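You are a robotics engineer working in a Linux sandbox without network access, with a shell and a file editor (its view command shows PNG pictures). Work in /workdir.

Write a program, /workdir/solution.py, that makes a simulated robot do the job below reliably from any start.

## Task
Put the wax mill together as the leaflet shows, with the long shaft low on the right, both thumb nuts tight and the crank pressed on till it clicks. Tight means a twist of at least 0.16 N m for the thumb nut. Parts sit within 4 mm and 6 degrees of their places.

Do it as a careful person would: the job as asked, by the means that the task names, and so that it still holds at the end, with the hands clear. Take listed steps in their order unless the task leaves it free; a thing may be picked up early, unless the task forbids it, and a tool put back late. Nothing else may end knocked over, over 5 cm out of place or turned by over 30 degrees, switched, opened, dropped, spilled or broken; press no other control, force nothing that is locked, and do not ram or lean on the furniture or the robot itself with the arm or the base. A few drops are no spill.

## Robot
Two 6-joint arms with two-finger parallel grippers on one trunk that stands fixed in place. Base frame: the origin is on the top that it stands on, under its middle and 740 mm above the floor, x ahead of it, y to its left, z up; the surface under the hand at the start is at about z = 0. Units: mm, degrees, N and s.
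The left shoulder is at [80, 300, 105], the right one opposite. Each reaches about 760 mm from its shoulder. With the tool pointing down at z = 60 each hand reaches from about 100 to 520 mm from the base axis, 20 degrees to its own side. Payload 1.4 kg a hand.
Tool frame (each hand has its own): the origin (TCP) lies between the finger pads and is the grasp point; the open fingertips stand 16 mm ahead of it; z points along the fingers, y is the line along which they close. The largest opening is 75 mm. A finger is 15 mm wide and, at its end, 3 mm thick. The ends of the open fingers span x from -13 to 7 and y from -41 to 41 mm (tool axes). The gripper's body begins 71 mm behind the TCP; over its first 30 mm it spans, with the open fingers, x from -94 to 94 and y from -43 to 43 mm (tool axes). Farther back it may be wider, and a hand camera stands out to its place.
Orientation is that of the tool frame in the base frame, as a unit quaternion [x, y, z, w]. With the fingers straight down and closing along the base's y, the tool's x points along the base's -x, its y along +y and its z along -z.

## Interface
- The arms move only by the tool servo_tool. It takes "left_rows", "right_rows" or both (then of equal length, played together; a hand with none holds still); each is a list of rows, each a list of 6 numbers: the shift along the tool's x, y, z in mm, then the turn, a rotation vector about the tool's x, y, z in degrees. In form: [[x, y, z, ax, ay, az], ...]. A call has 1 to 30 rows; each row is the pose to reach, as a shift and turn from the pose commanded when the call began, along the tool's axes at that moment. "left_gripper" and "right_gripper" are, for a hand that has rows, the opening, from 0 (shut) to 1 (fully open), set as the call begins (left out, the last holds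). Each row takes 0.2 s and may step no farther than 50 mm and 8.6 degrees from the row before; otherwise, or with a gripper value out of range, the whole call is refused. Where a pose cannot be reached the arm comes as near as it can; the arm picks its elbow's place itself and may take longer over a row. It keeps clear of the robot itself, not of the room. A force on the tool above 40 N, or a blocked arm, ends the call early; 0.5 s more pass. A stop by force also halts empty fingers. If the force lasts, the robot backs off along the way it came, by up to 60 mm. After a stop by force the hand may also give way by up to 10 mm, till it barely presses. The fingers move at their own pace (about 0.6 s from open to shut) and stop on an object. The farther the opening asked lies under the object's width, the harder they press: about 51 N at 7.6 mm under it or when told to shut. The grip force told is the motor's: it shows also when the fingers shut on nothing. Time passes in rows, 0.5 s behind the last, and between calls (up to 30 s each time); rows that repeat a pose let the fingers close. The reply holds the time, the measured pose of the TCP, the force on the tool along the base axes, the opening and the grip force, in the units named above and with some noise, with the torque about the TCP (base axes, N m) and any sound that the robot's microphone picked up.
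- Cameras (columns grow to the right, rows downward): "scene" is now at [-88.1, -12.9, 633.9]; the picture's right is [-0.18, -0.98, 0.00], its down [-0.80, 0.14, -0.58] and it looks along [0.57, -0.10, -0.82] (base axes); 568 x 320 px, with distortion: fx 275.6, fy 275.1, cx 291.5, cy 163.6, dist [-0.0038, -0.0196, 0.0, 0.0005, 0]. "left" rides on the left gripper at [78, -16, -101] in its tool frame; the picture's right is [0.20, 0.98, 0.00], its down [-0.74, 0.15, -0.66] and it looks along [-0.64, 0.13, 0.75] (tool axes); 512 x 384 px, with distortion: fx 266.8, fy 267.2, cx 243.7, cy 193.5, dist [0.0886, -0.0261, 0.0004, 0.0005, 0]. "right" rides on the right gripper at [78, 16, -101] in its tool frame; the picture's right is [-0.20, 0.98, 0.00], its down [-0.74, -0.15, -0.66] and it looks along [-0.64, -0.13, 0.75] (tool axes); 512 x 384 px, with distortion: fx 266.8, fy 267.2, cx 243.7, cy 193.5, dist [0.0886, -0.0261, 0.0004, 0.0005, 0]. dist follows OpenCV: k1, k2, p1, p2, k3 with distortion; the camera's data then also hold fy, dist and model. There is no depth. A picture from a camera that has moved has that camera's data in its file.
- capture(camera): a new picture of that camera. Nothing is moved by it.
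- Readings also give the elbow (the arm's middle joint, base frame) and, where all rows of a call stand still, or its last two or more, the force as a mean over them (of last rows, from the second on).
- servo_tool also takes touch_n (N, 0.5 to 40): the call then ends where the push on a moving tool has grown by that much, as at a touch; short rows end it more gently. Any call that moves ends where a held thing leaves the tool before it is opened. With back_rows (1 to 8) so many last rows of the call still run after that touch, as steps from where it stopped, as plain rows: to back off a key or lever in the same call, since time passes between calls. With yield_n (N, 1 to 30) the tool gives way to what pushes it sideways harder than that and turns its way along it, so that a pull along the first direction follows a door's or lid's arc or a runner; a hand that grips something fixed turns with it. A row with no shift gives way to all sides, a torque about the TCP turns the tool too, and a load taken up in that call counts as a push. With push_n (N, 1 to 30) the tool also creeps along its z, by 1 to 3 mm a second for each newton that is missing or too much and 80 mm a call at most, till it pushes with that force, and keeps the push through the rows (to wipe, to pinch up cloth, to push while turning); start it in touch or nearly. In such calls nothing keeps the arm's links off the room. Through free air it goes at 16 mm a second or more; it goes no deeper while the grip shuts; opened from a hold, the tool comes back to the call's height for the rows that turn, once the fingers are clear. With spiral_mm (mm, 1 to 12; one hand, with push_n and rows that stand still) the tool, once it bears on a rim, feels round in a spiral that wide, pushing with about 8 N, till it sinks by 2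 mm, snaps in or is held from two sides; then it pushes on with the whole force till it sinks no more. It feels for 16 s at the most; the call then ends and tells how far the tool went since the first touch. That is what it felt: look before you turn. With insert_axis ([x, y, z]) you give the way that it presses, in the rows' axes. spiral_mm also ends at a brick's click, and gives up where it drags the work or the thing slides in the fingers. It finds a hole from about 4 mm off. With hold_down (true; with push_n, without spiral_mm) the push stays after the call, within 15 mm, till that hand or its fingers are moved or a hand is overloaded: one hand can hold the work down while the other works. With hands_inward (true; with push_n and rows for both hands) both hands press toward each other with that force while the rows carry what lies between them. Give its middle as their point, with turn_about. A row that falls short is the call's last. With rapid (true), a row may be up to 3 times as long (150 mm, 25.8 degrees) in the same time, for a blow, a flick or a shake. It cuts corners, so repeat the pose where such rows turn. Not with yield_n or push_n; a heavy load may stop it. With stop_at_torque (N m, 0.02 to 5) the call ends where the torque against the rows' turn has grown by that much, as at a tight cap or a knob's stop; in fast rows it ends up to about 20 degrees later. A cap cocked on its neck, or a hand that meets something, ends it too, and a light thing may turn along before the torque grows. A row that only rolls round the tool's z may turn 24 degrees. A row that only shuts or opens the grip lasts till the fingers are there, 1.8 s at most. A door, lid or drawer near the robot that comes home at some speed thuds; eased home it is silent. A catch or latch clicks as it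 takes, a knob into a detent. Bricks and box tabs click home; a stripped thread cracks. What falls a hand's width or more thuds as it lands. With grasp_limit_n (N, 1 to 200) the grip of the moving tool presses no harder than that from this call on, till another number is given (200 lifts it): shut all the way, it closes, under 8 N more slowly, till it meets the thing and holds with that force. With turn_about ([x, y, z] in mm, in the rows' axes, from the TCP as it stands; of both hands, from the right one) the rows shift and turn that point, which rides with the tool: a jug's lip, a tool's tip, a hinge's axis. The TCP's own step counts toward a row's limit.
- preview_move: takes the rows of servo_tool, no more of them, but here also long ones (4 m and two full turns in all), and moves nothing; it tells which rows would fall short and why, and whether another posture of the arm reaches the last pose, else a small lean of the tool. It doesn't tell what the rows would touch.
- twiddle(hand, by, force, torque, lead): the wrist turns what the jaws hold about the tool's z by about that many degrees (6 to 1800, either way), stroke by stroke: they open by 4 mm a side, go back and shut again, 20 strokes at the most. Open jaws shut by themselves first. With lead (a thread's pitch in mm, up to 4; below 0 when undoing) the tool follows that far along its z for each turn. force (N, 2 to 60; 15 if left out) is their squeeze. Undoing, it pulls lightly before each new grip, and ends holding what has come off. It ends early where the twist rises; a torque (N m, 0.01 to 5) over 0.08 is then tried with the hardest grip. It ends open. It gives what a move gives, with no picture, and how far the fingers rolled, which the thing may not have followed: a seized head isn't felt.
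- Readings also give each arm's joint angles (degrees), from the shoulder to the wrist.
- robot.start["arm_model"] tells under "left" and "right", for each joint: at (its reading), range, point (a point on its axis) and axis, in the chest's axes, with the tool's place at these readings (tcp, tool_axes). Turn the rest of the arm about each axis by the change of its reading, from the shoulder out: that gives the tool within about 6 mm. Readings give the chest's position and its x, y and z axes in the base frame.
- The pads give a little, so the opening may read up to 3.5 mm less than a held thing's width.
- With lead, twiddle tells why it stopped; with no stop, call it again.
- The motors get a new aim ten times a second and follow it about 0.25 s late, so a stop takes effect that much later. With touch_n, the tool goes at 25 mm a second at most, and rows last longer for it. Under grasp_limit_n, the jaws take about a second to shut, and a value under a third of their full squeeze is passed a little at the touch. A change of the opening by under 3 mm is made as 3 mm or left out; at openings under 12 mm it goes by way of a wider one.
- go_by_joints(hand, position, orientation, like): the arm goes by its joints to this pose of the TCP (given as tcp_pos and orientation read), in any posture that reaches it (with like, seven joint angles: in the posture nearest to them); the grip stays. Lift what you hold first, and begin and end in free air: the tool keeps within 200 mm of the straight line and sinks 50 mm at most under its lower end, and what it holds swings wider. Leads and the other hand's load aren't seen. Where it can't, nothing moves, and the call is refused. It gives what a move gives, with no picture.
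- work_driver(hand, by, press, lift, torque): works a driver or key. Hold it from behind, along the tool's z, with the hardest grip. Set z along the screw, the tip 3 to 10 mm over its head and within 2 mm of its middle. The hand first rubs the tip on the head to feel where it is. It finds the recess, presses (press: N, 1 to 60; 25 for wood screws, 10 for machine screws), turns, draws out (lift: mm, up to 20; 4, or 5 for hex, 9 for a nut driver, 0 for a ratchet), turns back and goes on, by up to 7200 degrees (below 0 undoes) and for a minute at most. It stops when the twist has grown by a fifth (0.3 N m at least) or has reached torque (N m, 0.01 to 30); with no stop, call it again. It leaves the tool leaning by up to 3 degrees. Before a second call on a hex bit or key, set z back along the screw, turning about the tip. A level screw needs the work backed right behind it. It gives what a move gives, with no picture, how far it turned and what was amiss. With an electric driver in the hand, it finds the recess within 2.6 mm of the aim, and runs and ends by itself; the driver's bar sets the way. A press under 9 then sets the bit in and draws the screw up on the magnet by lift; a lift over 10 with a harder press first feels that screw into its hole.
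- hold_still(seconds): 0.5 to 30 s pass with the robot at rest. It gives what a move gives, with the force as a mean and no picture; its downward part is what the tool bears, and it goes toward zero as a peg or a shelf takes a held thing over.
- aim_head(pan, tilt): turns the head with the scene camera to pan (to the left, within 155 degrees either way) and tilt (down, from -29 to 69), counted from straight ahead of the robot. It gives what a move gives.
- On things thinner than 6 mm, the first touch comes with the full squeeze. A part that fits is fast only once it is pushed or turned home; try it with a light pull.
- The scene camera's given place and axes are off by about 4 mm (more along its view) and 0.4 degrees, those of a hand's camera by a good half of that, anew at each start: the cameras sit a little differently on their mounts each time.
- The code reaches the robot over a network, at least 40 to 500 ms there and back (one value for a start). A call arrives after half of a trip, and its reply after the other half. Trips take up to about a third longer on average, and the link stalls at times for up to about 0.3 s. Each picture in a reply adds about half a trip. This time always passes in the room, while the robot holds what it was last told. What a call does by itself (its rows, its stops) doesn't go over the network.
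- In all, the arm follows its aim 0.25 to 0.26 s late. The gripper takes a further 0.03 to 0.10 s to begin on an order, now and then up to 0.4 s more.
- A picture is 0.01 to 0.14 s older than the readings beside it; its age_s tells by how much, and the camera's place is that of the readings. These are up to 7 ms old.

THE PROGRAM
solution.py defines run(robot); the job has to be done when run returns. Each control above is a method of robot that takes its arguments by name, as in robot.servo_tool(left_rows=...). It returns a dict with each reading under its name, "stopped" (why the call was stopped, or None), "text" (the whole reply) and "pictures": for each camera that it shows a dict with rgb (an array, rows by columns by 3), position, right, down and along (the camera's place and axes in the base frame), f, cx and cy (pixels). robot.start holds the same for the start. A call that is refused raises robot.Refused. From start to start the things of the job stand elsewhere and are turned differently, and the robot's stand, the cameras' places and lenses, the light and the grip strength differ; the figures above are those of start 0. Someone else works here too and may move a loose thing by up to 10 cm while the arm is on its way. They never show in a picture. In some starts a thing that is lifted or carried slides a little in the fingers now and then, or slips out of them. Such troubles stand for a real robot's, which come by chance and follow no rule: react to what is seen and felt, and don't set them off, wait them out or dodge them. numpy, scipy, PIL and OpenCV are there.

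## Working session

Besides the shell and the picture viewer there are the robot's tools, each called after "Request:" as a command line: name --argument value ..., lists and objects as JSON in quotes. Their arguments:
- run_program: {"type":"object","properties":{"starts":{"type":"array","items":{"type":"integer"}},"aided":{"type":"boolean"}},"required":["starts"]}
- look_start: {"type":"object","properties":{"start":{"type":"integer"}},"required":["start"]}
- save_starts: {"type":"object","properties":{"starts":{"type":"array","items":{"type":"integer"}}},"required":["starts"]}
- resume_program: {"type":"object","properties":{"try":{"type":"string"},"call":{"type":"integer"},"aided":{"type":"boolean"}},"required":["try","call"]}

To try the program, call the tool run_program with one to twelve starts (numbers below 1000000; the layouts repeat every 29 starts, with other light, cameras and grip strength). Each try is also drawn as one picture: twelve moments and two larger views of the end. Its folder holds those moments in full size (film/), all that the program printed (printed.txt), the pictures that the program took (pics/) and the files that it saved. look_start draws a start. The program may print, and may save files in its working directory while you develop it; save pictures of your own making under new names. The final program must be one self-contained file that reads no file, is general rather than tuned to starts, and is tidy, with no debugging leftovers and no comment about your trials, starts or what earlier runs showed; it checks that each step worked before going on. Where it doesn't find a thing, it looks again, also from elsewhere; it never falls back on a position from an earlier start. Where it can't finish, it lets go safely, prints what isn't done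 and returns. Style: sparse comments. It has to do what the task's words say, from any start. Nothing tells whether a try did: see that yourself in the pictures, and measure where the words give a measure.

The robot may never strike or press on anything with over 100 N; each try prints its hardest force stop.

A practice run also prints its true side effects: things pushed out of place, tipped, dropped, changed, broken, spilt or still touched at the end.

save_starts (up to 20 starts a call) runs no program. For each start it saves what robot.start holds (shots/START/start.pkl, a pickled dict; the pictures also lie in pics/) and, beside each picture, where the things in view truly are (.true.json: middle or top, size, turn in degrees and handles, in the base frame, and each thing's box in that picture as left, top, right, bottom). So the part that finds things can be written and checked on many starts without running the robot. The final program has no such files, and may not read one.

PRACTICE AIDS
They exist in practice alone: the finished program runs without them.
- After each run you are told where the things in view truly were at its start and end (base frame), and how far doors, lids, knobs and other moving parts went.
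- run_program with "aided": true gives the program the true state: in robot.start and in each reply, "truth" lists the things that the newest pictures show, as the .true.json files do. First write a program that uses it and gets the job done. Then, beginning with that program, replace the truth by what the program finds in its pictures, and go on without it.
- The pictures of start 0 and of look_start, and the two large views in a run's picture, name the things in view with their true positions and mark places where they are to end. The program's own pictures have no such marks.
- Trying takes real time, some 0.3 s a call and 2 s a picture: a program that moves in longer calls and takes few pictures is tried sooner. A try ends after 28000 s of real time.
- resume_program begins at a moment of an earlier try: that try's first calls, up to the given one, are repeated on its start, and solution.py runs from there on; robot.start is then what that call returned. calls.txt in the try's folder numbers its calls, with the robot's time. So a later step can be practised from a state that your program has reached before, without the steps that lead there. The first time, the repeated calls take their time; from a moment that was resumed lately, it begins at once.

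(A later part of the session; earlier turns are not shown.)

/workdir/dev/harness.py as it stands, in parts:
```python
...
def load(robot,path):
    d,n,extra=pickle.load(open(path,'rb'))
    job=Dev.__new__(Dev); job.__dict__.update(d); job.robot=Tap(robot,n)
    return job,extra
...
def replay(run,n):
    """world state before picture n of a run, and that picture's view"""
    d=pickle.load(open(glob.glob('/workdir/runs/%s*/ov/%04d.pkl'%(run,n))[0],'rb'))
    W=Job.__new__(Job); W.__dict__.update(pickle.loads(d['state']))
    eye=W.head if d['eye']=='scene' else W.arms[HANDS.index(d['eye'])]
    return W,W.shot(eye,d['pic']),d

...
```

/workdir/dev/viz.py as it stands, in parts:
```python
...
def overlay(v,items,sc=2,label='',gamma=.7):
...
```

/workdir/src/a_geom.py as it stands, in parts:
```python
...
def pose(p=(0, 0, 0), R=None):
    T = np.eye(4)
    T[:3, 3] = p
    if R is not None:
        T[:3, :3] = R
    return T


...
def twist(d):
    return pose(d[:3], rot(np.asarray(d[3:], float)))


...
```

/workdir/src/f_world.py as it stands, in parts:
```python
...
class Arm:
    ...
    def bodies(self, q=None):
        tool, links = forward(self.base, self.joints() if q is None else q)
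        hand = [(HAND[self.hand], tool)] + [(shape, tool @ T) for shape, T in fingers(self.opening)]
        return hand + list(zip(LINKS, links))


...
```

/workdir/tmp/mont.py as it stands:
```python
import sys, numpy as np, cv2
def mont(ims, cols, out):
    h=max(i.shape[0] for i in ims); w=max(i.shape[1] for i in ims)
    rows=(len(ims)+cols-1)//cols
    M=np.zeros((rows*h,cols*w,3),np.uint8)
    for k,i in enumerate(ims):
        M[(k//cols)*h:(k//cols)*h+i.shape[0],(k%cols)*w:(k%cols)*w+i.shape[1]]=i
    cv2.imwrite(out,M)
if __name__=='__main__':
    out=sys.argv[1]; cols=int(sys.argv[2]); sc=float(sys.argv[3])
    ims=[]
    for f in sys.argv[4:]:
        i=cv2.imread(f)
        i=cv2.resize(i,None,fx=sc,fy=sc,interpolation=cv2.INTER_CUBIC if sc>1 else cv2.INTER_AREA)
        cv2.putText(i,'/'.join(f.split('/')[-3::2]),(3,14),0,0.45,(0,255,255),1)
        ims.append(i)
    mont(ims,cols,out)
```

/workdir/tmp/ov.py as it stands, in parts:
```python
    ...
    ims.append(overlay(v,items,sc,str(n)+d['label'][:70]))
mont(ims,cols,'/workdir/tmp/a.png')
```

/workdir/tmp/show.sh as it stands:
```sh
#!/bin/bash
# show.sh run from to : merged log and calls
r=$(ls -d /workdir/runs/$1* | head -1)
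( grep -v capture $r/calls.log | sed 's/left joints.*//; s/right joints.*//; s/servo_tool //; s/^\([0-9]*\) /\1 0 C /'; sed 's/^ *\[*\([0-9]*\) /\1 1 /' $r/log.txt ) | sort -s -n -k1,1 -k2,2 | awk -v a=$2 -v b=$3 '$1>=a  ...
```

```bash
cd /workdir; for s in 0 2 5 10 11 18; do echo -n "$s: "; ls -l --time-style=full-iso runs/012_start$s/ck_0.pkl runs/012_start$s/log.txt | awk '{printf "%s ", substr($7,1,8)}'; echo; done; tmp/show.sh 012_start2 36 67 " sh0"
```

```text
0: 17:45:23 18:17:13 
2: 17:45:53 17:59:31 
5: 17:45:34 18:00:07 
10: 17:46:05 18:00:54 
11: 17:46:12 18:22:55 
18: 17:45:17 18:02:00 
36  C 80.1 left_rows=3 | [193.2, -175.7, 50.7] F[0.3, -0.5, 1.8] M[0.04, -0.02, -0.02] o2.5 g54
37  C 81.4 left_rows=2 | [193.6, -179.1, 48.7] F[0.8, -1.2, 3.4] M[0.3, 0.11, -0.04] o2.5 g54
38  C 82.4 left_rows=1 | [192.5, -180.6, 49.3] F[-0.9, 5.4, -0.9] M[-0.12, -0.01, -0.03] o2.5 g54
39  C 83.5 left_rows=1 left_gripper=0.14666666666666667 | [192.2, -182.0, 49.4] F[0.3, 1.1, 0.2] M[0.02, 0.0, 0.01] o11.5 g0
40  C 85.0 left_rows=4 | [193.4, -152.9, 86.3] F[1.4, -4.5, 0.2] M[-0.08, -0.01, 0.06] o11.5 g0
40  85s] plan trough left w 3 pad [-27.5 0. 37. ] pitch 25 final
41  C 86.3 left_rows=2 left_gripper=0.36 | [137.5, -156.5, 95.7] F[-0.6, 5.9, -1.5] M[-0.05, 0.0, -0.08] o27.6 g0
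43  C 88.9 left_rows=4 | [138.2, -181.3, 51.0] F[-0.9, 4.7, -0.3] M[0.0, 0.05, -0.01] o27.6 g0
45  C 91.2 left_rows=1 | [139.3, -181.0, 48.0] F[1.7, -4.3, 1.2] M[0.01, 0.06, -0.05] o27.6 g0
46  C 92.3 left_rows=1 left_gripper=0.0 | [138.6, -180.5, 47.8] F[1.1, -2.7, 1.7] M[0.11, 0.06, -0.03] o2.5 g54
47  C 93.6 left_rows=3 | [138.2, -178.3, 75.3] F[0.8, 1.0, -3.4] M[-0.06, 0.03, 0.0] o2.5 g54
48  94s] held trough at [-183.9 -227.1 28.2] miss [-0.1 -0. -0.6] TRUE [-180. -226. 50.] yaw -91.0 err [-3.6 -1.3 1.1]
48  94s] plan trough left w 3 pad [-27.4 0.2 35.1] pitch 25 final
49  C 97.6 left_rows=11 | [186.8, 49.4, 67.2] F[0.3, -1.3, 0.3] M[0.06, 0.05, 0.0] o2.5 g54
50  98s] held trough at [-134.6 1. 21.2] miss [0.5 0.5 0.2] TRUE [-134. 1. 46.] yaw -90.0 err [-0.4 -0.4 -1.8]
51  C 101.5 left_rows=12 | [313.5, 48.1, 68.0] F[-7.9, 0.4, 0.7] M[0.3, -0.39, 0.25] o2.5 g54
52  102s] held trough at [-10.3 -2.2 21.1] miss [-0.4 1.9 0.6] TRUE [-9. -1. 47.] yaw -89.0 err [-0.6 -1.1 -2.9]
53  C 103.0 left_rows=1 | [313.9, 49.1, 67.7] F[-13.8, -2.7, 0.5] M[0.67, -0.97, 0.7] o2.5 g54
54  103s] held trough at [-11.1 -1.8 20.7] miss [-0.5 2.4 0.9] TRUE [-11. -2. 47.] yaw -89.0 err [ 0.9 0.4 -3.3]
55  C 104.6 left_rows=1 | [314.7, 50.0, 67.3] F[-16.3, -7.6, 3.5] M[1.33, -1.25, 0.99] o2.5 g54
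56  105s] held trough at [-10.7 -1. 20.6] miss [-0.3 2.5 1.3] TRUE [-11. -1. 46.] yaw -89.0 err [ 1.4 0.1 -2.4]
57  C 106.4 left_rows=1 | [315.6, 50.9, 66.7] F[-18.3, -10.5, 8.2] M[1.62, -1.58, 1.4] o2.5 g54
58  106s] held trough at [-10. 0.1 20.4] miss [0.1 2.3 1.6] TRUE [-10. 0. 46.] yaw -88.0 err [ 0.9 0. -2.6]
59  C 107.9 left_rows=1 | [316.3, 51.4, 66.8] F[-24.8, -12.0, 6.0] M[1.94, -2.18, 1.76] o2.5 g54
60  108s] held trough at [-9.5 0.5 20.6] miss [0.2 2.3 1.6] TRUE [-11. 0. 46.] yaw -89.0 err [ 2.4 0.4 -2.4]
61  C 109.5 left_rows=1 | [316.7, 50.7, 67.4] F[-24.9, -16.1, 12.5] M[2.43, -2.32, 2.09] o2.5 g54
61  110s] CHECKPOINT trough1
62  C 110.9 left_rows=10 | [309.4, 52.0, 65.6] F[-2.7, 0.4, -0.3] M[0.0, 0.12, 0.02] o2.5 g53
63  111s] held trough at [-15.6 1.7 18.2] miss [-0.6 3.8 1.9] TRUE [-12. 3. 44.] yaw -88.0 err [-2. -1.1 -2.8]
64  C 112.5 left_rows=1 | [311.0, 52.5, 65.1] F[-3.2, 0.2, 1.1] M[0.03, -0.22, 0.16] o2.5 g54
65  C 114.2 left_rows=1 left_gripper=0.14666666666666667 | [309.8, 52.1, 64.9] F[1.1, -1.9, -0.7] M[0.03, 0.01, -0.01] o11.5 g0
66  C 117.2 left_rows=11 | [191.3, 51.4, 89.7] F[3.0, -3.3, 1.0] M[0.04, -0.02, -0.01] o11.5 g0
67  117s] check trough True [-14.3 2.9 5.3 0.3 6.7 2.9] TRUE [-11. 2. 39.] yaw -87.0 err [-0.6 0.8 -0.8]
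67  117s] miss trough [-14.3 2.9 5.3 0.3 6.7 2.9]
67  117s] CHECKPOINT 1
67  117s] STEP ('long', 1)
67  117s] plan long left w 44 pad [ 0. 6. -4.] pitch 15 final
```

```bash
cd /workdir; cat > tmp/t5.py <<'E'
from harness import *
from mont import mont
ims=[]
for run,n in (('012_start0',4),('012_start2',4),('012_start10',4),('012_start18',4)):
    W,v,d=replay(run,n)
    for a in W.arms:
        C=inv(v.pose); B=[(s,C@T) for s,T in a.bodies()]
        # final errors of that run
        dd=pickle.load(open('runs/%s/ck_3.pkl'%run,'rb'))[0]; a.errors=dd['arms'][W.arms.index(a)].errors; C=inv(v.pose@twist(dd['head'].errors[MOUNT])); B=[(s,C@T) for s,T in a.bodies()]
        im=overlay(v,[(B[0][0],B[0][1],[])],4,gamma=.5)
        if a.hand=='right': ims.append(im[0:760,1450:2272])
mont(ims,2,'tmp/a.png')
E
./py tmp/t5.py; ls runs/012_start2/film
```

```text
00_0s.png
01_7s.png
02_23s.png
03_46s.png
04_63s.png
05_82s.png
06_98s.png
07_109s.png
08_124s.png
09_153s.png
10_179s.png
11_196s.png
```

View /workdir/tmp/a.png

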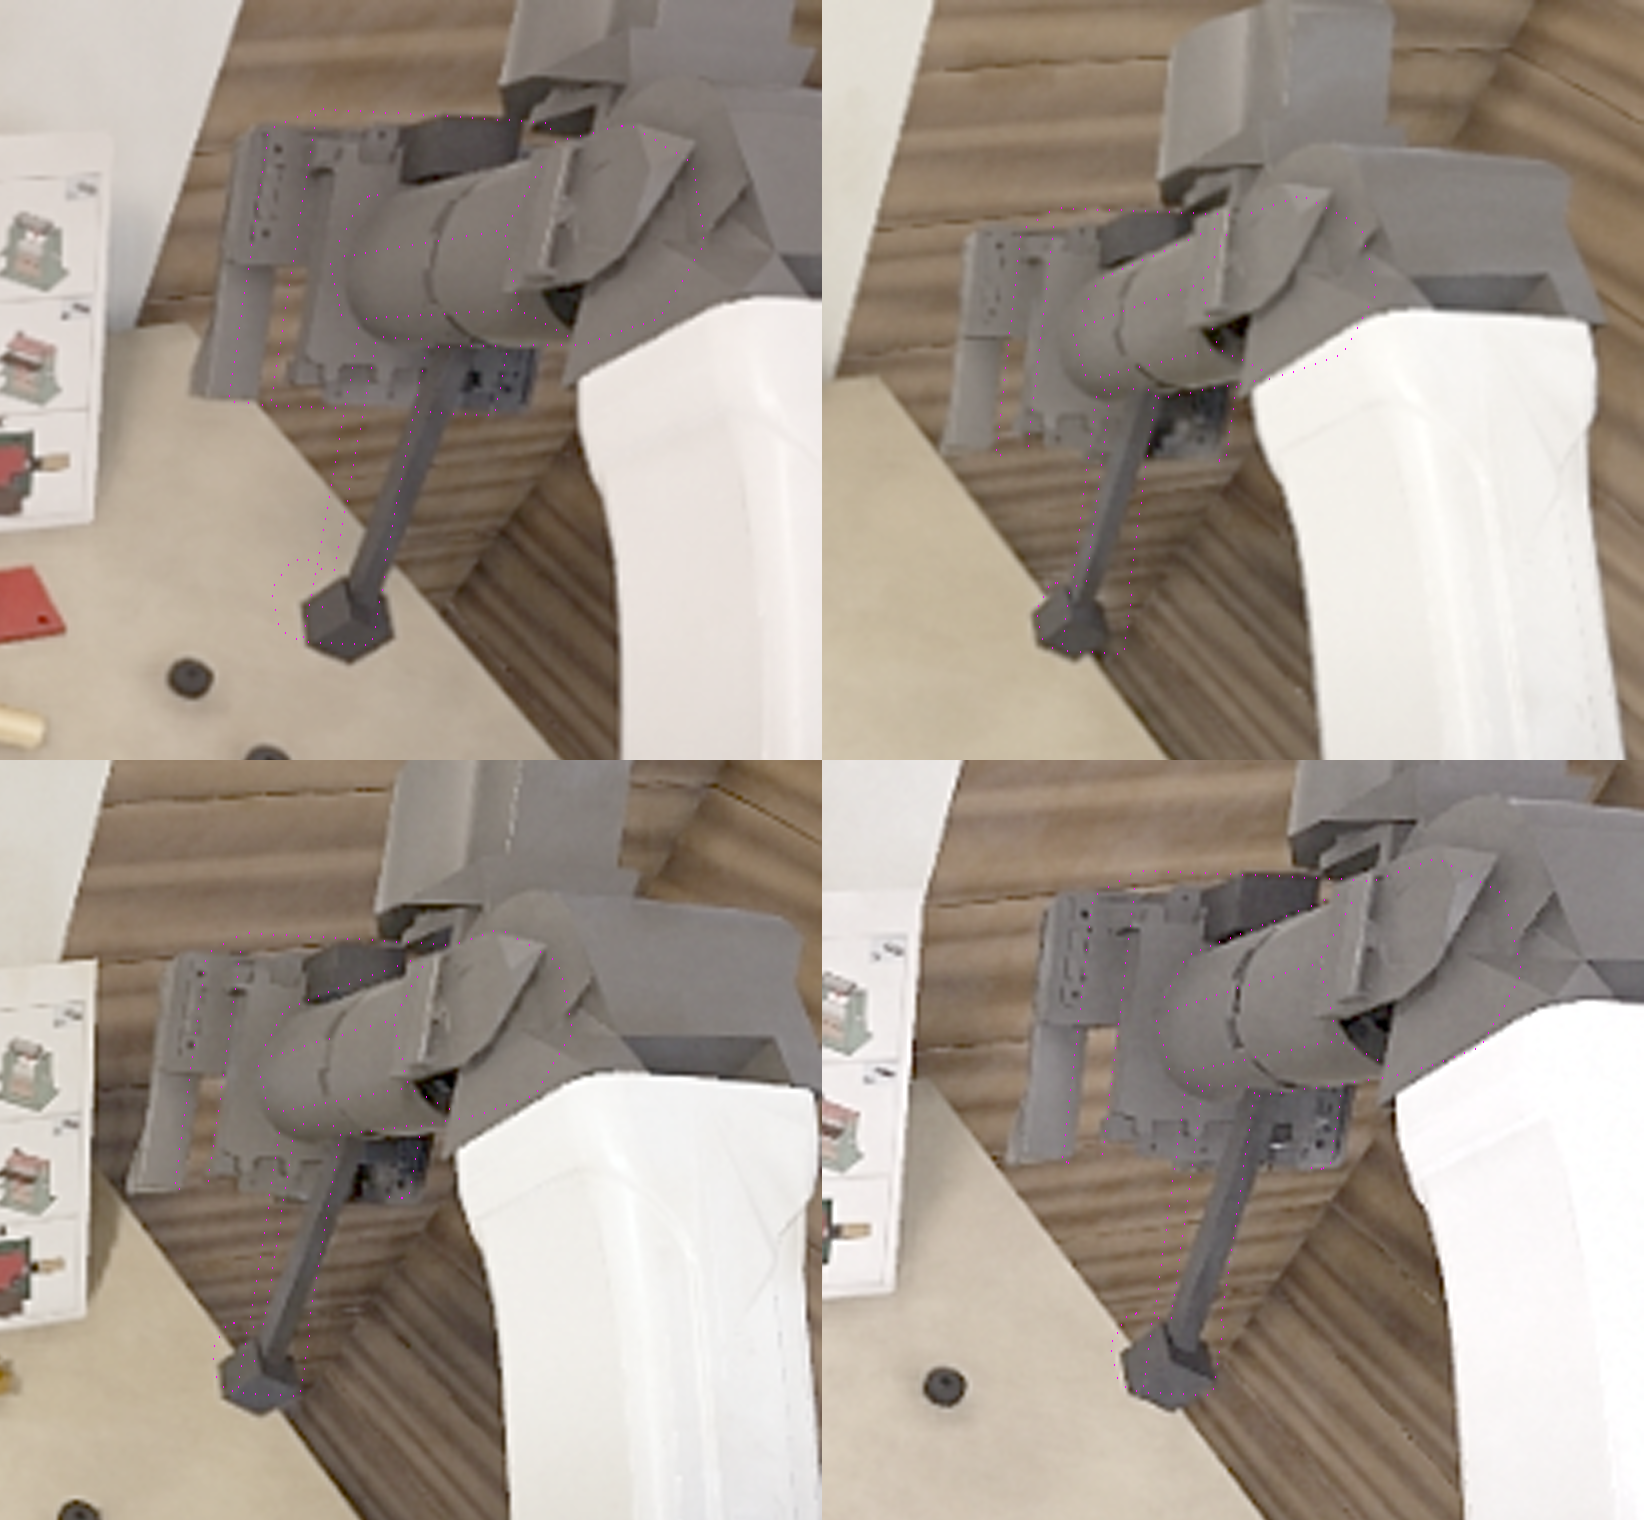

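```bash
cd /workdir; ls; wc -l src/*.py dev/*.py; cat src/a_geom.py src/b_shape.py
```

```text
dev
pics
py
runs
shots
solution.py
src
start0
tmp
    95 src/a_geom.py
   100 src/b_shape.py
   111 src/c_parts.py
   202 src/d_vision.py
    53 src/e_arm.py
   195 src/f_world.py
   173 src/g_motion.py
   209 src/h_plan.py
   212 src/i_find.py
   147 src/j_hands.py
   114 src/k_job.py
    47 dev/bot.py
    61 dev/dims.py
    19 dev/fake.py
   118 dev/harness.py
    33 dev/kfit.py
    45 dev/kin.py
    13 dev/layout.py
    60 dev/par.py
    25 dev/viz.py
  2032 total
"""Assembles the wax mill with two arms, guided by model edges fitted to the camera pictures."""
import dataclasses
import functools
import itertools

import cv2
import numpy as np
from scipy import ndimage
from scipy.spatial import ConvexHull
from scipy.spatial.transform import Rotation

HANDS = ("left", "right")
EX, EY, EZ = np.eye(3)
inv, norm = np.linalg.inv, np.linalg.norm


# ---------------------------------------------------------------- geometry

def skew(v):
    return np.array([[0, -v[2], v[1]], [v[2], 0, -v[0]], [-v[1], v[0], 0.0]])


def rot(v):
    """Rotation matrix of a rotation vector in degrees."""
    v = np.radians(v)
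    a = np.sqrt(v @ v)
    if a < 1e-12:
        return np.eye(3)
    k = skew(v / a)
    return np.eye(3) + np.sin(a) * k + (1 - np.cos(a)) * k @ k


def rotvec(R):
    return np.degrees(cv2.Rodrigues(np.ascontiguousarray(R[:3, :3]))[0].ravel())


def pose(p=(0, 0, 0), R=None):
    T = np.eye(4)
    T[:3, 3] = p
    if R is not None:
        T[:3, :3] = R
    return T


def flat(x, y, z=0.0, yaw=0.0):
    return pose((x, y, z), rot(EZ * yaw))


def twist(d):
    return pose(d[:3], rot(np.asarray(d[3:], float)))


def untwist(T):
    return np.r_[T[:3, 3], rotvec(T)]


def apply(T, X):
    return np.asarray(X, float) @ T[:3, :3].T + T[:3, 3]


def shifted(T, v):
    return pose(v) @ T


def turned(T, v, about):
    R = rot(np.asarray(v, float))
    return pose(about - R @ about, R) @ T


def adjoint(T):
    """Carries a small motion (mm, degrees) given in frame T over to T's parent."""
    R = T[:3, :3]
    return np.block([[R, skew(T[:3, 3]) @ R * np.pi / 180], [np.zeros((3, 3)), R]])


def spread(sigmas, T=np.eye(4)):
    A = adjoint(T)
    return A @ np.diag(np.square(sigmas, dtype=float)) @ A.T


def yaw_of(T):
    return np.degrees(np.arctan2(T[1, 0], T[0, 0]))


def wrap(a, period=360.0):
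    return (a + period / 2) % period - period / 2


def tool_axes(yaw, pitch=0.0, roll=0.0):
    """Fingers down, leaning by pitch toward the heading yaw, the camera trailing."""
    return rot(EZ * yaw) @ rot(-EY * pitch) @ rot(EX * roll) @ np.diag([-1.0, 1, -1])


def between(A, B, t):
    return pose(A[:3, 3] + t * (B[:3, 3] - A[:3, 3]), rot(t * rotvec(B @ inv(A))) @ A[:3, :3])
from a_geom import *


# ---------------------------------------------------------------- shapes

def box(x, y, z):
    return np.array(list(itertools.product(x, y, z)), float)


def prism(outline, span, axis):
    """An outline in the two other axes, drawn out along one axis."""
    return np.array([np.insert(np.array(p, float), axis, s) for s in span for p in outline])


def lathe(profile, axis, at=(0, 0, 0), n=24):
    """Rings (radius, place on the axis) turned about an axis."""
    a = np.arange(n) * 2 * np.pi / n
    return np.vstack([prism(np.c_[r * np.cos(a), r * np.sin(a)], [s], axis) for r, s in profile]) + at


def mirrored(V, axis):
    return V * (1 - 2 * np.eye(3)[axis])


class Shape:
    """A union of convex pieces (material, corners), with drawn rings (material, corners, normal)."""

    def __init__(self, pieces, rings=()):
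        self.pieces = pieces
        planes, first, material, group, edges, corners = [], [], [], [], [], []
        for name, V in pieces:
            hull = ConvexHull(V)
            eq = hull.equations
            same = np.abs((eq[:, None] - eq[None]) * [30, 30, 30, 1]).max(2) < 0.02
            keep, face = np.unique(same.argmax(1), return_inverse=True)
            n0, v0 = len(planes), len(corners)
            smooth = np.arange(len(keep))
            for i, (tri, near) in enumerate(zip(hull.simplices, hull.neighbors)):
                for k, j in enumerate(near):
                    if face[i] < face[j]:
                        sharp = eq[i, :3] @ eq[j, :3] < 0.94
                        edges.append((*(np.delete(tri, k) + v0), face[i] + n0, face[j] + n0, sharp))
                        if not sharp:
                            smooth[smooth == smooth[face[j]]] = smooth[face[i]]
            first.append(n0)
            planes += list(eq[keep])
            group += list(smooth + n0)
            material += [name] * len(keep)
            corners += list(V)
        self.solid = len(planes)
        for name, V, n in rings:
            v0, f = len(corners), len(planes)
            edges += [(v0 + k, v0 + (k + 1) % len(V), f, f, 2) for k in range(len(V))]
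            planes.append(np.r_[n, -np.dot(n, V[0])])
            material.append(name)
            corners += list(V)
        self.planes, self.first, self.group = np.array(planes), np.array(first), np.array(group)
        self.material, self.edges, self.corners = np.array(material), np.array(edges, int), np.array(corners)
        self.low, self.high = self.corners.min(0), self.corners.max(0)
        self.spans = list(zip(first, first[1:] + [self.solid]))
        self.boxes = np.array([[V.min(0), V.max(0)] for _, V in pieces])

    def cast(self, origin, D):
        """Distance along each ray to the first face that it meets, and that face."""
        depth, face = np.full(len(D), np.inf), np.full(len(D), -1)
        D = np.where(np.abs(D) < 1e-9, 1e-9, D)
        for (a, b), bounds in zip(self.spans, self.boxes):
            t = (bounds - origin)[:, None] / D
            rays = np.flatnonzero(t.min(0).max(1) <= t.max(0).min(1))
            if not len(rays):
                continue
            P = self.planes[a:b]
            slope = D[rays] @ P[:, :3].T
            t = -(P[:, :3] @ origin + P[:, 3]) / np.where(slope == 0, 1e-12, slope)
            entry = np.where(slope < 0, t, -np.inf)
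            t0 = entry.max(1)
            hit = (t0 < np.where(slope >= 0, t, np.inf).min(1)) & (t0 > 0) & (t0 < depth[rays])
            depth[rays[hit]], face[rays[hit]] = t0[hit], a + entry[hit].argmax(1)
        return depth, face

    def distance(self, X, within=40.0):
        """A lower bound of each point's distance from the shape, negative inside it."""
        d = np.full(len(X), within)
        close = np.flatnonzero(((X > self.low - within) & (X < self.high + within)).all(1))
        if len(close):
            P = self.planes[:self.solid]
            faces = np.maximum.reduceat(P[:, :3] @ X[close].T + P[:, 3:], self.first)
            d[close] = np.minimum(faces.min(0), within)
        return d

    def skin(self, step):
        """Points spread over the surface."""
        X = []
        for _, V in self.pieces:
            for a, b, c in V[ConvexHull(V).simplices]:
                n = int(max(norm(b - a), norm(c - a), norm(c - b)) / step * 1.5) + 1
                X += [a + (b - a) * i / n + (c - a) * j / n for i in range(n + 1) for j in range(n + 1 - i)]
        X = np.array(X)
        X = X[np.argsort(-norm(X - X.mean(0), axis=1))]
        return X[np.unique(np.round(X / step), axis=0, return_index=True)[1]]
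```

```bash
cd /workdir; cat src/c_parts.py src/d_vision.py
```

```text
from b_shape import *


# ---------------------------------------------------------------- the parts, in the mill's axes (x away, y left)

CHEEK_Y, STUD_X, PIN_X = 71.0, 24.0, -67.0
BASE_TOP, SLOT_FOOT, BRACKET_TOP, CHEEK_TOP, STUD_TOP = 10.0, 80.0, 100.0, 163.0, 185.5
SHAFT_Z, BLOCK_Z, BRIDGE_Z, SHOULDER_Y = 88.0, 140.0, 170.0, -93.5


def ring(radius, axis, at):
    return lathe([(radius, 0)], axis, at, 16)


def make_frame():
    prong = np.vstack([box((8.35, 40), (62, 80), (SLOT_FOOT, CHEEK_TOP - 4.4)), box((11.6, 37), (65, 77), [CHEEK_TOP])])
    side = [prism([(-52, BASE_TOP), (52, BASE_TOP), (40, SLOT_FOOT), (-40, SLOT_FOOT)], (62, 80), 1),
            prong, mirrored(prong, 0),
            prism([(-40, BRACKET_TOP), (-88, BRACKET_TOP), (-88, 93.2), (-40, 68.2)], (64, 78), 1)]
    rib = prism([(30.3, BASE_TOP), (33.5, BASE_TOP), (33.5, 13), (32, 13)], (-35, 35), 1)
    base = np.vstack([box((-59, 59), (-99, 99), (0, BASE_TOP - 1.5)), box((-57.5, 57.5), (-97.5, 97.5), [BASE_TOP])])
    pieces = [("green", V) for V in [base, rib, mirrored(rib, 0), *side, *(mirrored(V, 1) for V in side)]]
    for s in (1, -1):
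        pieces += [("steel", lathe([(3.4, CHEEK_TOP), (3.4, STUD_TOP)], 2, (s * STUD_X, s * CHEEK_Y, 0))),
                   ("steel", lathe([(3, BRACKET_TOP), (3, 109.5), (1.2, 115.5)], 2, (PIN_X, s * CHEEK_Y, 0)))]
    return Shape(pieces)


def make_cradle():
    wall = [box((-70, 70), (63.6, 77.6), (3, 22))]
    wall += [box(x, (63.6, 77.6), (22, 36)) for x in ((-70, -54), (-36, 36), (54, 70))]
    return Shape([("wood", V) for V in [box((-69, 69), (-83.4, 83.4), (0, 3)), *wall, *(mirrored(V, 1) for V in wall)]])


def make_roller(long):
    pieces = [[(21.3, -56), (22, -55.3), (22, 55.3), (21.3, 56)], [(13, 56), (13, 59)], [(13, -56), (13, -59)],
              [(8, 59), (8, 81)], [(8, -59), (8, -81 - 12.5 * long)]]
    if long:
        pieces.append([(6, -93.5), (6, -106.5), (4.2, -109.5)])
    return Shape([("steel", lathe(p, 1)) for p in pieces])


def make_trough():
    side, end = box((25.9, 29), (-58, 58), (0, 46)), box((-25.9, 25.9), (54.9, 58), (0, 46))
    floor = box((-25.9, 25.9), (-54.9, 54.9), (0, 4))
    return Shape([("copper", V) for V in (side, mirrored(side, 0), end, mirrored(end, 1), floor)])


def make_block():
    flange = box((-13, 13), (10, 13.5), (5.6, 30))
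    core = np.vstack([box((-8.1, 8.1), (-10, 10), (3.5, 30)), box((-6.4, 6.4), (-10, 10), [0])])
    return Shape([("brass", V) for V in (flange, mirrored(flange, 1), core)])


def make_bridge():
    grip = np.vstack([box((-6.8, 6.8), (-29.4, 29.4), (7.8, 25.5)), box((-4.3, 4.3), (-26.9, 26.9), [28])])
    return Shape([("red", box((-35, 35), (-86, 86), (0, 7.8))), ("red", grip)],
                 [("red", ring(4.5, 2, (s * STUD_X, s * CHEEK_Y, 7.8)), EZ) for s in (1, -1)])


def make_board():
    return Shape([("brown", box((-24, 24), (-84, 84), (0, 12)))],
                 [("brown", ring(3.4, 2, (0, s * CHEEK_Y, 12)), EZ) for s in (1, -1)])


def make_nut():
    return Shape([("iron", lathe([(14.7, 5), (14.7, 17)], 2)), ("iron", lathe([(8, 0), (8, 5)], 2))],
                 [("iron", ring(4, 2, (0, 0, 17)), EZ)])


def make_crank():
    """Its origin is the mouth of the socket; the arm lies along x."""
    grip = lathe([(9.7, -24.8), (13, -31), (13, -70), (10.1, -74.8)], 1, (57.7, 0, 0))
    return Shape([("iron", lathe([(13, -24), (13, 0)], 1)), ("iron", box((10, 65), (-24, -18), (-7.7, 7.7))),
                  ("wood", grip)], [("iron", ring(7.6, 1, (0, 0, 0)), EY)])


def make_fingers(opening):
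    layers = [box((7, -3.5), (0, 2.2), [15]), box((7, -29), (1.4, 6.6), [-13]), box((7, -62), (3.2, 23), [-49]),
              box((7, -94), (3.6, 24), (-58, -69))]
    return [("finger", (np.vstack(pair) + EY * opening / 2) * [1, s, 1])
            for s in (1, -1) for pair in zip(layers, layers[1:])]


def plain(*pieces):
    return Shape([("robot", V) for V in pieces])


SHAPES = dict(frame=make_frame(), cradle=make_cradle(), trough=make_trough(), long=make_roller(True),
              short=make_roller(False), block=make_block(), bridge=make_bridge(), board=make_board(), nut=make_nut(),
              crank=make_crank(), leaflet=Shape([("paper", prism([(-96, 0), (42, 265), (96, 0)], (-210, 210), 1))]))
IN_CRADLE = dict(long=pose((-45, 0, 30)), short=pose((45, 0, 30)))
SHAPES["rack"] = Shape(SHAPES["cradle"].pieces + [(name, apply(T, V)) for kind, T in IN_CRADLE.items()
                                                  for name, V in SHAPES[kind].pieces])
FINGERS = [Shape(make_fingers(0)[:3]), Shape(make_fingers(0)[3:])]
OPEN_FINGERS = Shape([make_fingers(75)[k] for k in (0, 1, 3, 4)])
SHAPES["tips"] = OPEN_FINGERS
PALM = plain(box((-94, 9), (-43, 43), (-100, -64)))
HAND = {hand: plain(PALM.corners, lathe([(30, -100), (30, -195)], 2, (-44, 0, 0), 8),
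                    box((-16, 80), (s * 16 - 9, s * 16 + 9), (-131, -119)),
                    prism([(66, -108), (80, -96), (94, -108), (94, -126), (66, -126)], (s * 16 - 13, s * 16 + 13), 1))
        for hand, s in zip(HANDS, (-1, 1))}
LINKS = [plain(box((-36, 36), (-36, 36), (-30, 200)), box((-45, 45), (-54, 54), (190, 305))),
         plain(prism([(-35, -30), (35, -30), (33, 280), (-33, 280), (-85, 0)], (-38, 38), 1)),
         plain(box((-48, 48), (-36, 36), (0, 105)))]
ARM_FOOT = plain(box((-38, 38), (-102, 102), (0, 5)), lathe([(39, 0), (39, 60), (48, 75), (48, 140)], 2, n=12))
HEAD_POLE = plain(lathe([(58, 0), (58, 30)], 2, n=10), np.r_[box((-40, 40), (-40, 40), [30]), box((-190, -115), (-30, 30), [520])])


def fingers(opening):
    return [(FINGERS[0], pose((0, opening / 2, 0))), (FINGERS[1], pose((0, -opening / 2, 0)))]
from c_parts import *


# ---------------------------------------------------------------- pictures

# Bounds of log(red / green), log(blue / green) and log brightness, each against the table top's.
COLOURS = dict(green=[(-3, -0.15), (-0.7, 0.45), (-3.5, 0.4)],
               copper=[(0.35, 3), (-3, -0.3), (-3.5, 0.4)],
               brass=[(0.08, 0.75), (-3, -0.38), (-3, 0.4)],
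               red=[(0.55, 3), (-0.4, 0.6), (-3, 0.4)],
               brown=[(0.13, 0.6), (-0.45, 0.2), (-3, -0.6)],
               iron=[(-0.3, 0.12), (-0.1, 0.6), (-4, -0.75)],
               steel=[(-0.3, 0.08), (0.04, 0.6), (-1.2, 1)],
               wood=[(0.02, 0.45), (-0.8, -0.1), (-1.3, 0.5)])
SOFTNESS = np.array([0.03, 0.04, 0.1], np.float32)
PALLOR = np.array([2.2, 2.2, 1], np.float32)
SURE_COLOURS = ("green", "copper", "brass", "red", "brown", "iron")


def likeness(tint, material):
    low, high = np.array(COLOURS[material], np.float32).T
    room = (np.minimum(tint - low, high - tint) / SOFTNESS).min(-1)
    return 0.5 + 0.5 * np.tanh(room / 2)


class View:
    """One picture with its lens; poses given to it are in the camera's frame."""

    def __init__(self, picture):
        self.rgb = np.asarray(picture["rgb"], np.float32)
        self.size = np.array(self.rgb.shape[1::-1])
        self.f = np.array([picture["f"], picture.get("fy", picture["f"])])
        self.centre = np.array([picture["cx"], picture["cy"]])
        self.dist = np.array(picture.get("dist", np.zeros(5)), float)
        axes = np.c_[picture["right"], picture["down"], picture["along"]]
        self.pose = pose(picture["position"], Rotation.from_matrix(axes).as_matrix())
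        self.tone = cv2.GaussianBlur(np.sqrt(self.rgb + 6) * 16, (0, 0), 0.6)
        mix = np.array([[1, -1, 0], [0, -1, 1], [1 / 3, 1 / 3, 1 / 3]], np.float32)
        self.tint = cv2.transform(np.log(cv2.GaussianBlur(self.rgb, (0, 0), 0.7) + 3), mix)

    def project(self, X):
        xy = X[..., :2] / np.maximum(X[..., 2:], 1.0)
        r = np.minimum((xy ** 2).sum(-1, keepdims=True), 2.2)
        k1, k2, p1, p2, k3 = self.dist
        cross = 2 * xy[..., :1] * xy[..., 1:]
        xy = xy * (1 + r * (k1 + r * (k2 + r * k3))) + cross * [p1, p2] + (r + 2 * xy ** 2) * [p2, p1]
        return xy * self.f + self.centre

    def rays(self, uv):
        K = np.array([[self.f[0], 0, self.centre[0]], [0, self.f[1], self.centre[1]], [0, 0, 1]])
        xy = cv2.undistortPoints(np.asarray(uv, float).reshape(-1, 1, 2), K, self.dist)[:, 0]
        return np.c_[xy, np.ones(len(xy))]

    def inside(self, uv, margin=0):
        return ((uv >= margin) & (uv <= self.size - 1 - margin)).all(-1)

    def may_show(self, shape, T):
        X = apply(T, box(*zip(shape.low, shape.high)))
        slack = X[:, 2:] * (self.size / 2 + 40) / self.f
        return not ((X[:, :2] > slack).all(0) | (X[:, :2] < -slack).all(0)).any() and X[:, 2].max() > 0

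    def mask(self, bodies, materials=()):
        """Zero where none of the bodies is; else one, or the number of the listed material."""
        M = np.zeros(self.rgb.shape[:2], np.uint8)
        for shape, T in bodies:
            X = apply(T, shape.corners)
            uv, first = np.int32(np.round(np.clip(self.project(X), -2000, 2000) * 8)), 0
            for name, V in shape.pieces:
                own = slice(first, first + len(V))
                first += len(V)
                if X[own, 2].min() > 5 and (name in materials or not materials):
                    value = materials.index(name) + 1 if materials else 1
                    cv2.fillConvexPoly(M, cv2.convexHull(uv[own]), value, shift=3)
        return M

    @staticmethod
    def cast(bodies, D):
        """Depth, surface number, material and plane of what each ray meets first."""
        depth, surface = np.full(len(D), np.inf), np.full(len(D), -1)
        material, plane = np.full(len(D), "", "U8"), np.zeros((len(D), 4))
        for k, (shape, T) in enumerate(bodies):
            t, face = shape.cast(inv(T)[:3, 3], D @ T[:3, :3])
            hit = t < depth
            face = face[hit]
            depth[hit], surface[hit] = t[hit], shape.group[face] + 1000 * k
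            material[hit], plane[hit] = shape.material[face], shape.planes[face] @ inv(T)
        return depth, surface, material, plane

    def outline(self, shape, T, others=(), step=4.0, skip=()):
        """Points on the shape's visible edges, with the materials on both sides of each."""
        i, j, f, g, sharp = shape.edges.T
        front = shape.planes @ inv(T)[:, 3] > 0
        C = apply(T, shape.corners)
        use = (front[f] != front[g]) | (front[f] & (sharp > 0))
        use = np.flatnonzero(use & (np.minimum(C[i, 2], C[j, 2]) > 10) & ~np.isin(shape.material[f], skip))
        length = np.minimum(norm(self.project(C[i[use]]) - self.project(C[j[use]]), axis=1), 600)
        count = np.diff(np.r_[0, np.floor(np.cumsum(length) / step)]).astype(int)
        edge = np.repeat(use, count)
        t = np.concatenate([(np.arange(n) + 0.5) / max(n, 1) for n in count] + [[]])[:, None]
        X = C[i[edge]] * (1 - t) + C[j[edge]] * t
        uv = self.project(X)
        n = (self.project(X + 0.01 * (C[j[edge]] - C[i[edge]])) - uv)[:, ::-1] * [1, -1]
        n /= norm(n, axis=1, keepdims=True) + 1e-12
        ok = self.inside(uv, 4)
        edge, t, X, uv, n = edge[ok], t[ok], X[ok], uv[ok], n[ok]
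        if not len(X):
            return None
        D = X / X[:, 2:]
        side = np.c_[n / self.f, np.zeros(len(n))]
        rays = np.vstack([D + s * side for s in (0, -0.4, 0.4, -2.2, 2.2)])
        depth, surface, material, plane = (a.reshape(5, len(X), *a.shape[1:])
                                           for a in self.cast([(shape, T), *others], rays))
        ring = sharp[edge] == 2
        own = (surface[1:3] >= 0) & (surface[1:3] < 1000)
        crease = (plane[1, :, :3] * plane[2, :, :3]).sum(1) < 0.95
        differ = crease | (np.abs(plane[1, :, 3] - plane[2, :, 3]) > 8) | (material[1] != material[2])
        ok = (depth[0] > X[:, 2] - 0.7) & own.any(0) & (differ | ring)
        ok &= (depth[1:3].min(0) > X[:, 2] - 6) & (np.abs(depth[1:3] - X[:, 2]).min(0) < 8)
        ok &= (material[1] == material[3]) & (material[2] == material[4])
        lone = (surface[1] == surface[3]) & (surface[2] == surface[4])
        ok &= lone | (material[1] != material[2])
        if ok.sum() < 6:
            return None
        return dict(X=apply(inv(T), X[ok]), uv=uv[ok], n=n[ok], sides=material[1:3, ok], edge=edge[ok], t=t[ok],
                    weight=np.where(lone[ok], 1.0, 0.4))

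    def sample(self, image, uv):
        uv = uv.astype(np.float32)
        return cv2.remap(image, uv[..., 0], uv[..., 1], cv2.INTER_LINEAR, borderMode=cv2.BORDER_REPLICATE)

    def peaks(self, e, reach, count=6):
        """The places across each edge point that look most like that edge, and how much they do."""
        s = np.arange(-2 * reach - 5, 2 * reach + 6) / 2
        line = e["uv"][:, None] + s[:, None] * e["n"][:, None]
        along = e["n"][:, None, ::-1] * [1, -1]
        tone = sum(self.sample(self.tone, line + k * along) for k in (-1.2, 0, 1.2)) / 3
        step = tone[:, 5:-3] - tone[:, 3:-5]
        grey = step.mean(2, keepdims=True)
        S = np.sqrt(grey[..., 0] ** 2 + 2 * ((step - grey) ** 2).sum(2))
        worth = S ** 2 / (S ** 2 + 20)
        tint = self.sample(self.tint, line)
        for material in SURE_COLOURS:
            rows = np.flatnonzero((e["sides"] == material).any(0))
            if len(rows):
                p = likeness(tint[rows], material)
                pale = np.maximum(p, likeness(tint[rows] * PALLOR, material))
                a, b = (e["sides"][k, rows, None] == material for k in (0, 1))
                fits = np.where(a, pale[:, :-8], 1 - 0.75 * p[:, :-8]) * np.where(b, pale[:, 8:], 1 - 0.75 * p[:, 8:])
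                worth[rows] *= 0.1 + 0.9 * fits
        a, b, c = S[:, :-2], S[:, 1:-1], S[:, 2:]
        worth = np.where((b >= a) & (b > c) & self.inside(line[:, 5:-5], 1), worth[:, 1:-1], 0)
        place = s[5:-5] + np.clip(0.25 * (a - c) / np.minimum(a - 2 * b + c, -1e-6), -0.25, 0.25)
        best = np.argsort(-worth * (1 + 0.002 * b), 1)[:, :count]
        return np.take_along_axis(place, best, 1), np.take_along_axis(worth, best, 1)

    def slopes(self, e, T):
        """Pixels that each edge point moves across its edge for a small motion of the shape."""
        X = apply(T, e["X"])
        g = np.stack([((self.project(X + 0.01 * a) - self.project(X)) * e["n"]).sum(1) for a in T[:3, :3].T], 1) * 100
        return np.c_[g, np.cross(e["X"], g) * np.pi / 180]

    def fit(self, shape, T, cov, others=()):
        """Moves a shape, whose pose is known within cov, onto its edges.

        Returns the motion, its covariance, the share of the edges that was met and their length in pixels."""
        firm, d, doubt = inv(cov), np.zeros(6), cov
        extent = np.ptp(np.clip(self.project(apply(T, shape.corners)), 0, self.size), axis=0).sum()
        step = float(np.clip(extent / 70, 1.5, 6))
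        for turn in range(4):
            now = T @ twist(d)
            e = self.outline(shape, now, others, step)
            if e is None:
                return np.zeros(6), cov, 0.0, 0.0
            J = self.slopes(e, now)
            sigma = np.sqrt(((J @ doubt) * J).sum(1)).max()
            reach = int(np.clip(2.6 * sigma + 3, 4, 60))
            place, worth = self.peaks(e, reach, min(reach // 2 + 2, 9))
            weight = e["weight"] * min(step / 4, 40 / e["weight"].sum())
            moves = np.zeros((1, 6))
            if sigma > 1.5:
                moves = np.random.default_rng(turn).multivariate_normal(np.zeros(6), doubt * 1.3, 3000)
                moves[:300] *= 0.3
                s = np.arange(-reach, reach + 1)
                blur = np.clip(sigma / 5, 1.2, 3.5)
                table = (worth[..., None] * np.exp(-0.5 * ((s - place[..., None]) / blur) ** 2)).max(1)
                index = np.clip(np.rint(moves @ J.T).astype(int) + reach, 0, 2 * reach)
                score = table[np.arange(len(J)), index] @ weight - 0.2 * (((d + moves) @ firm) * (d + moves)).sum(1)
                moves = moves[np.argsort(-score)[:24]]
            for width in np.geomspace(np.clip(sigma / 3, 1.2, 4), 0.7, 9):
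                miss = place - (moves @ J.T)[..., None]
                near = worth * np.exp(-0.5 * (miss / width) ** 2)
                share = near / (near.sum(2, keepdims=True) + 0.2) * (weight / width ** 2)[:, None]
                H = (J.T * share.sum(2)[:, None]) @ J + firm
                pull = (share * miss).sum(2) @ J - (d + moves) @ firm
                moves = moves + np.linalg.solve(H, pull[..., None])[..., 0]
            met = (worth * np.exp(-0.5 * (place - (moves @ J.T)[..., None]) ** 2 / 1.2)).max(2)
            best = np.argmax(met @ weight - 0.2 * (((d + moves) @ firm) * (d + moves)).sum(1))
            d = untwist(twist(d) @ twist(moves[best]))
            doubt = 2 * inv(H[best]) + 0.01 * cov
            if turn and np.abs(J @ moves[best]).max() < 1:
                break
        return d, inv(H[best]), met[best] @ weight / weight.sum(), len(J) * step
```

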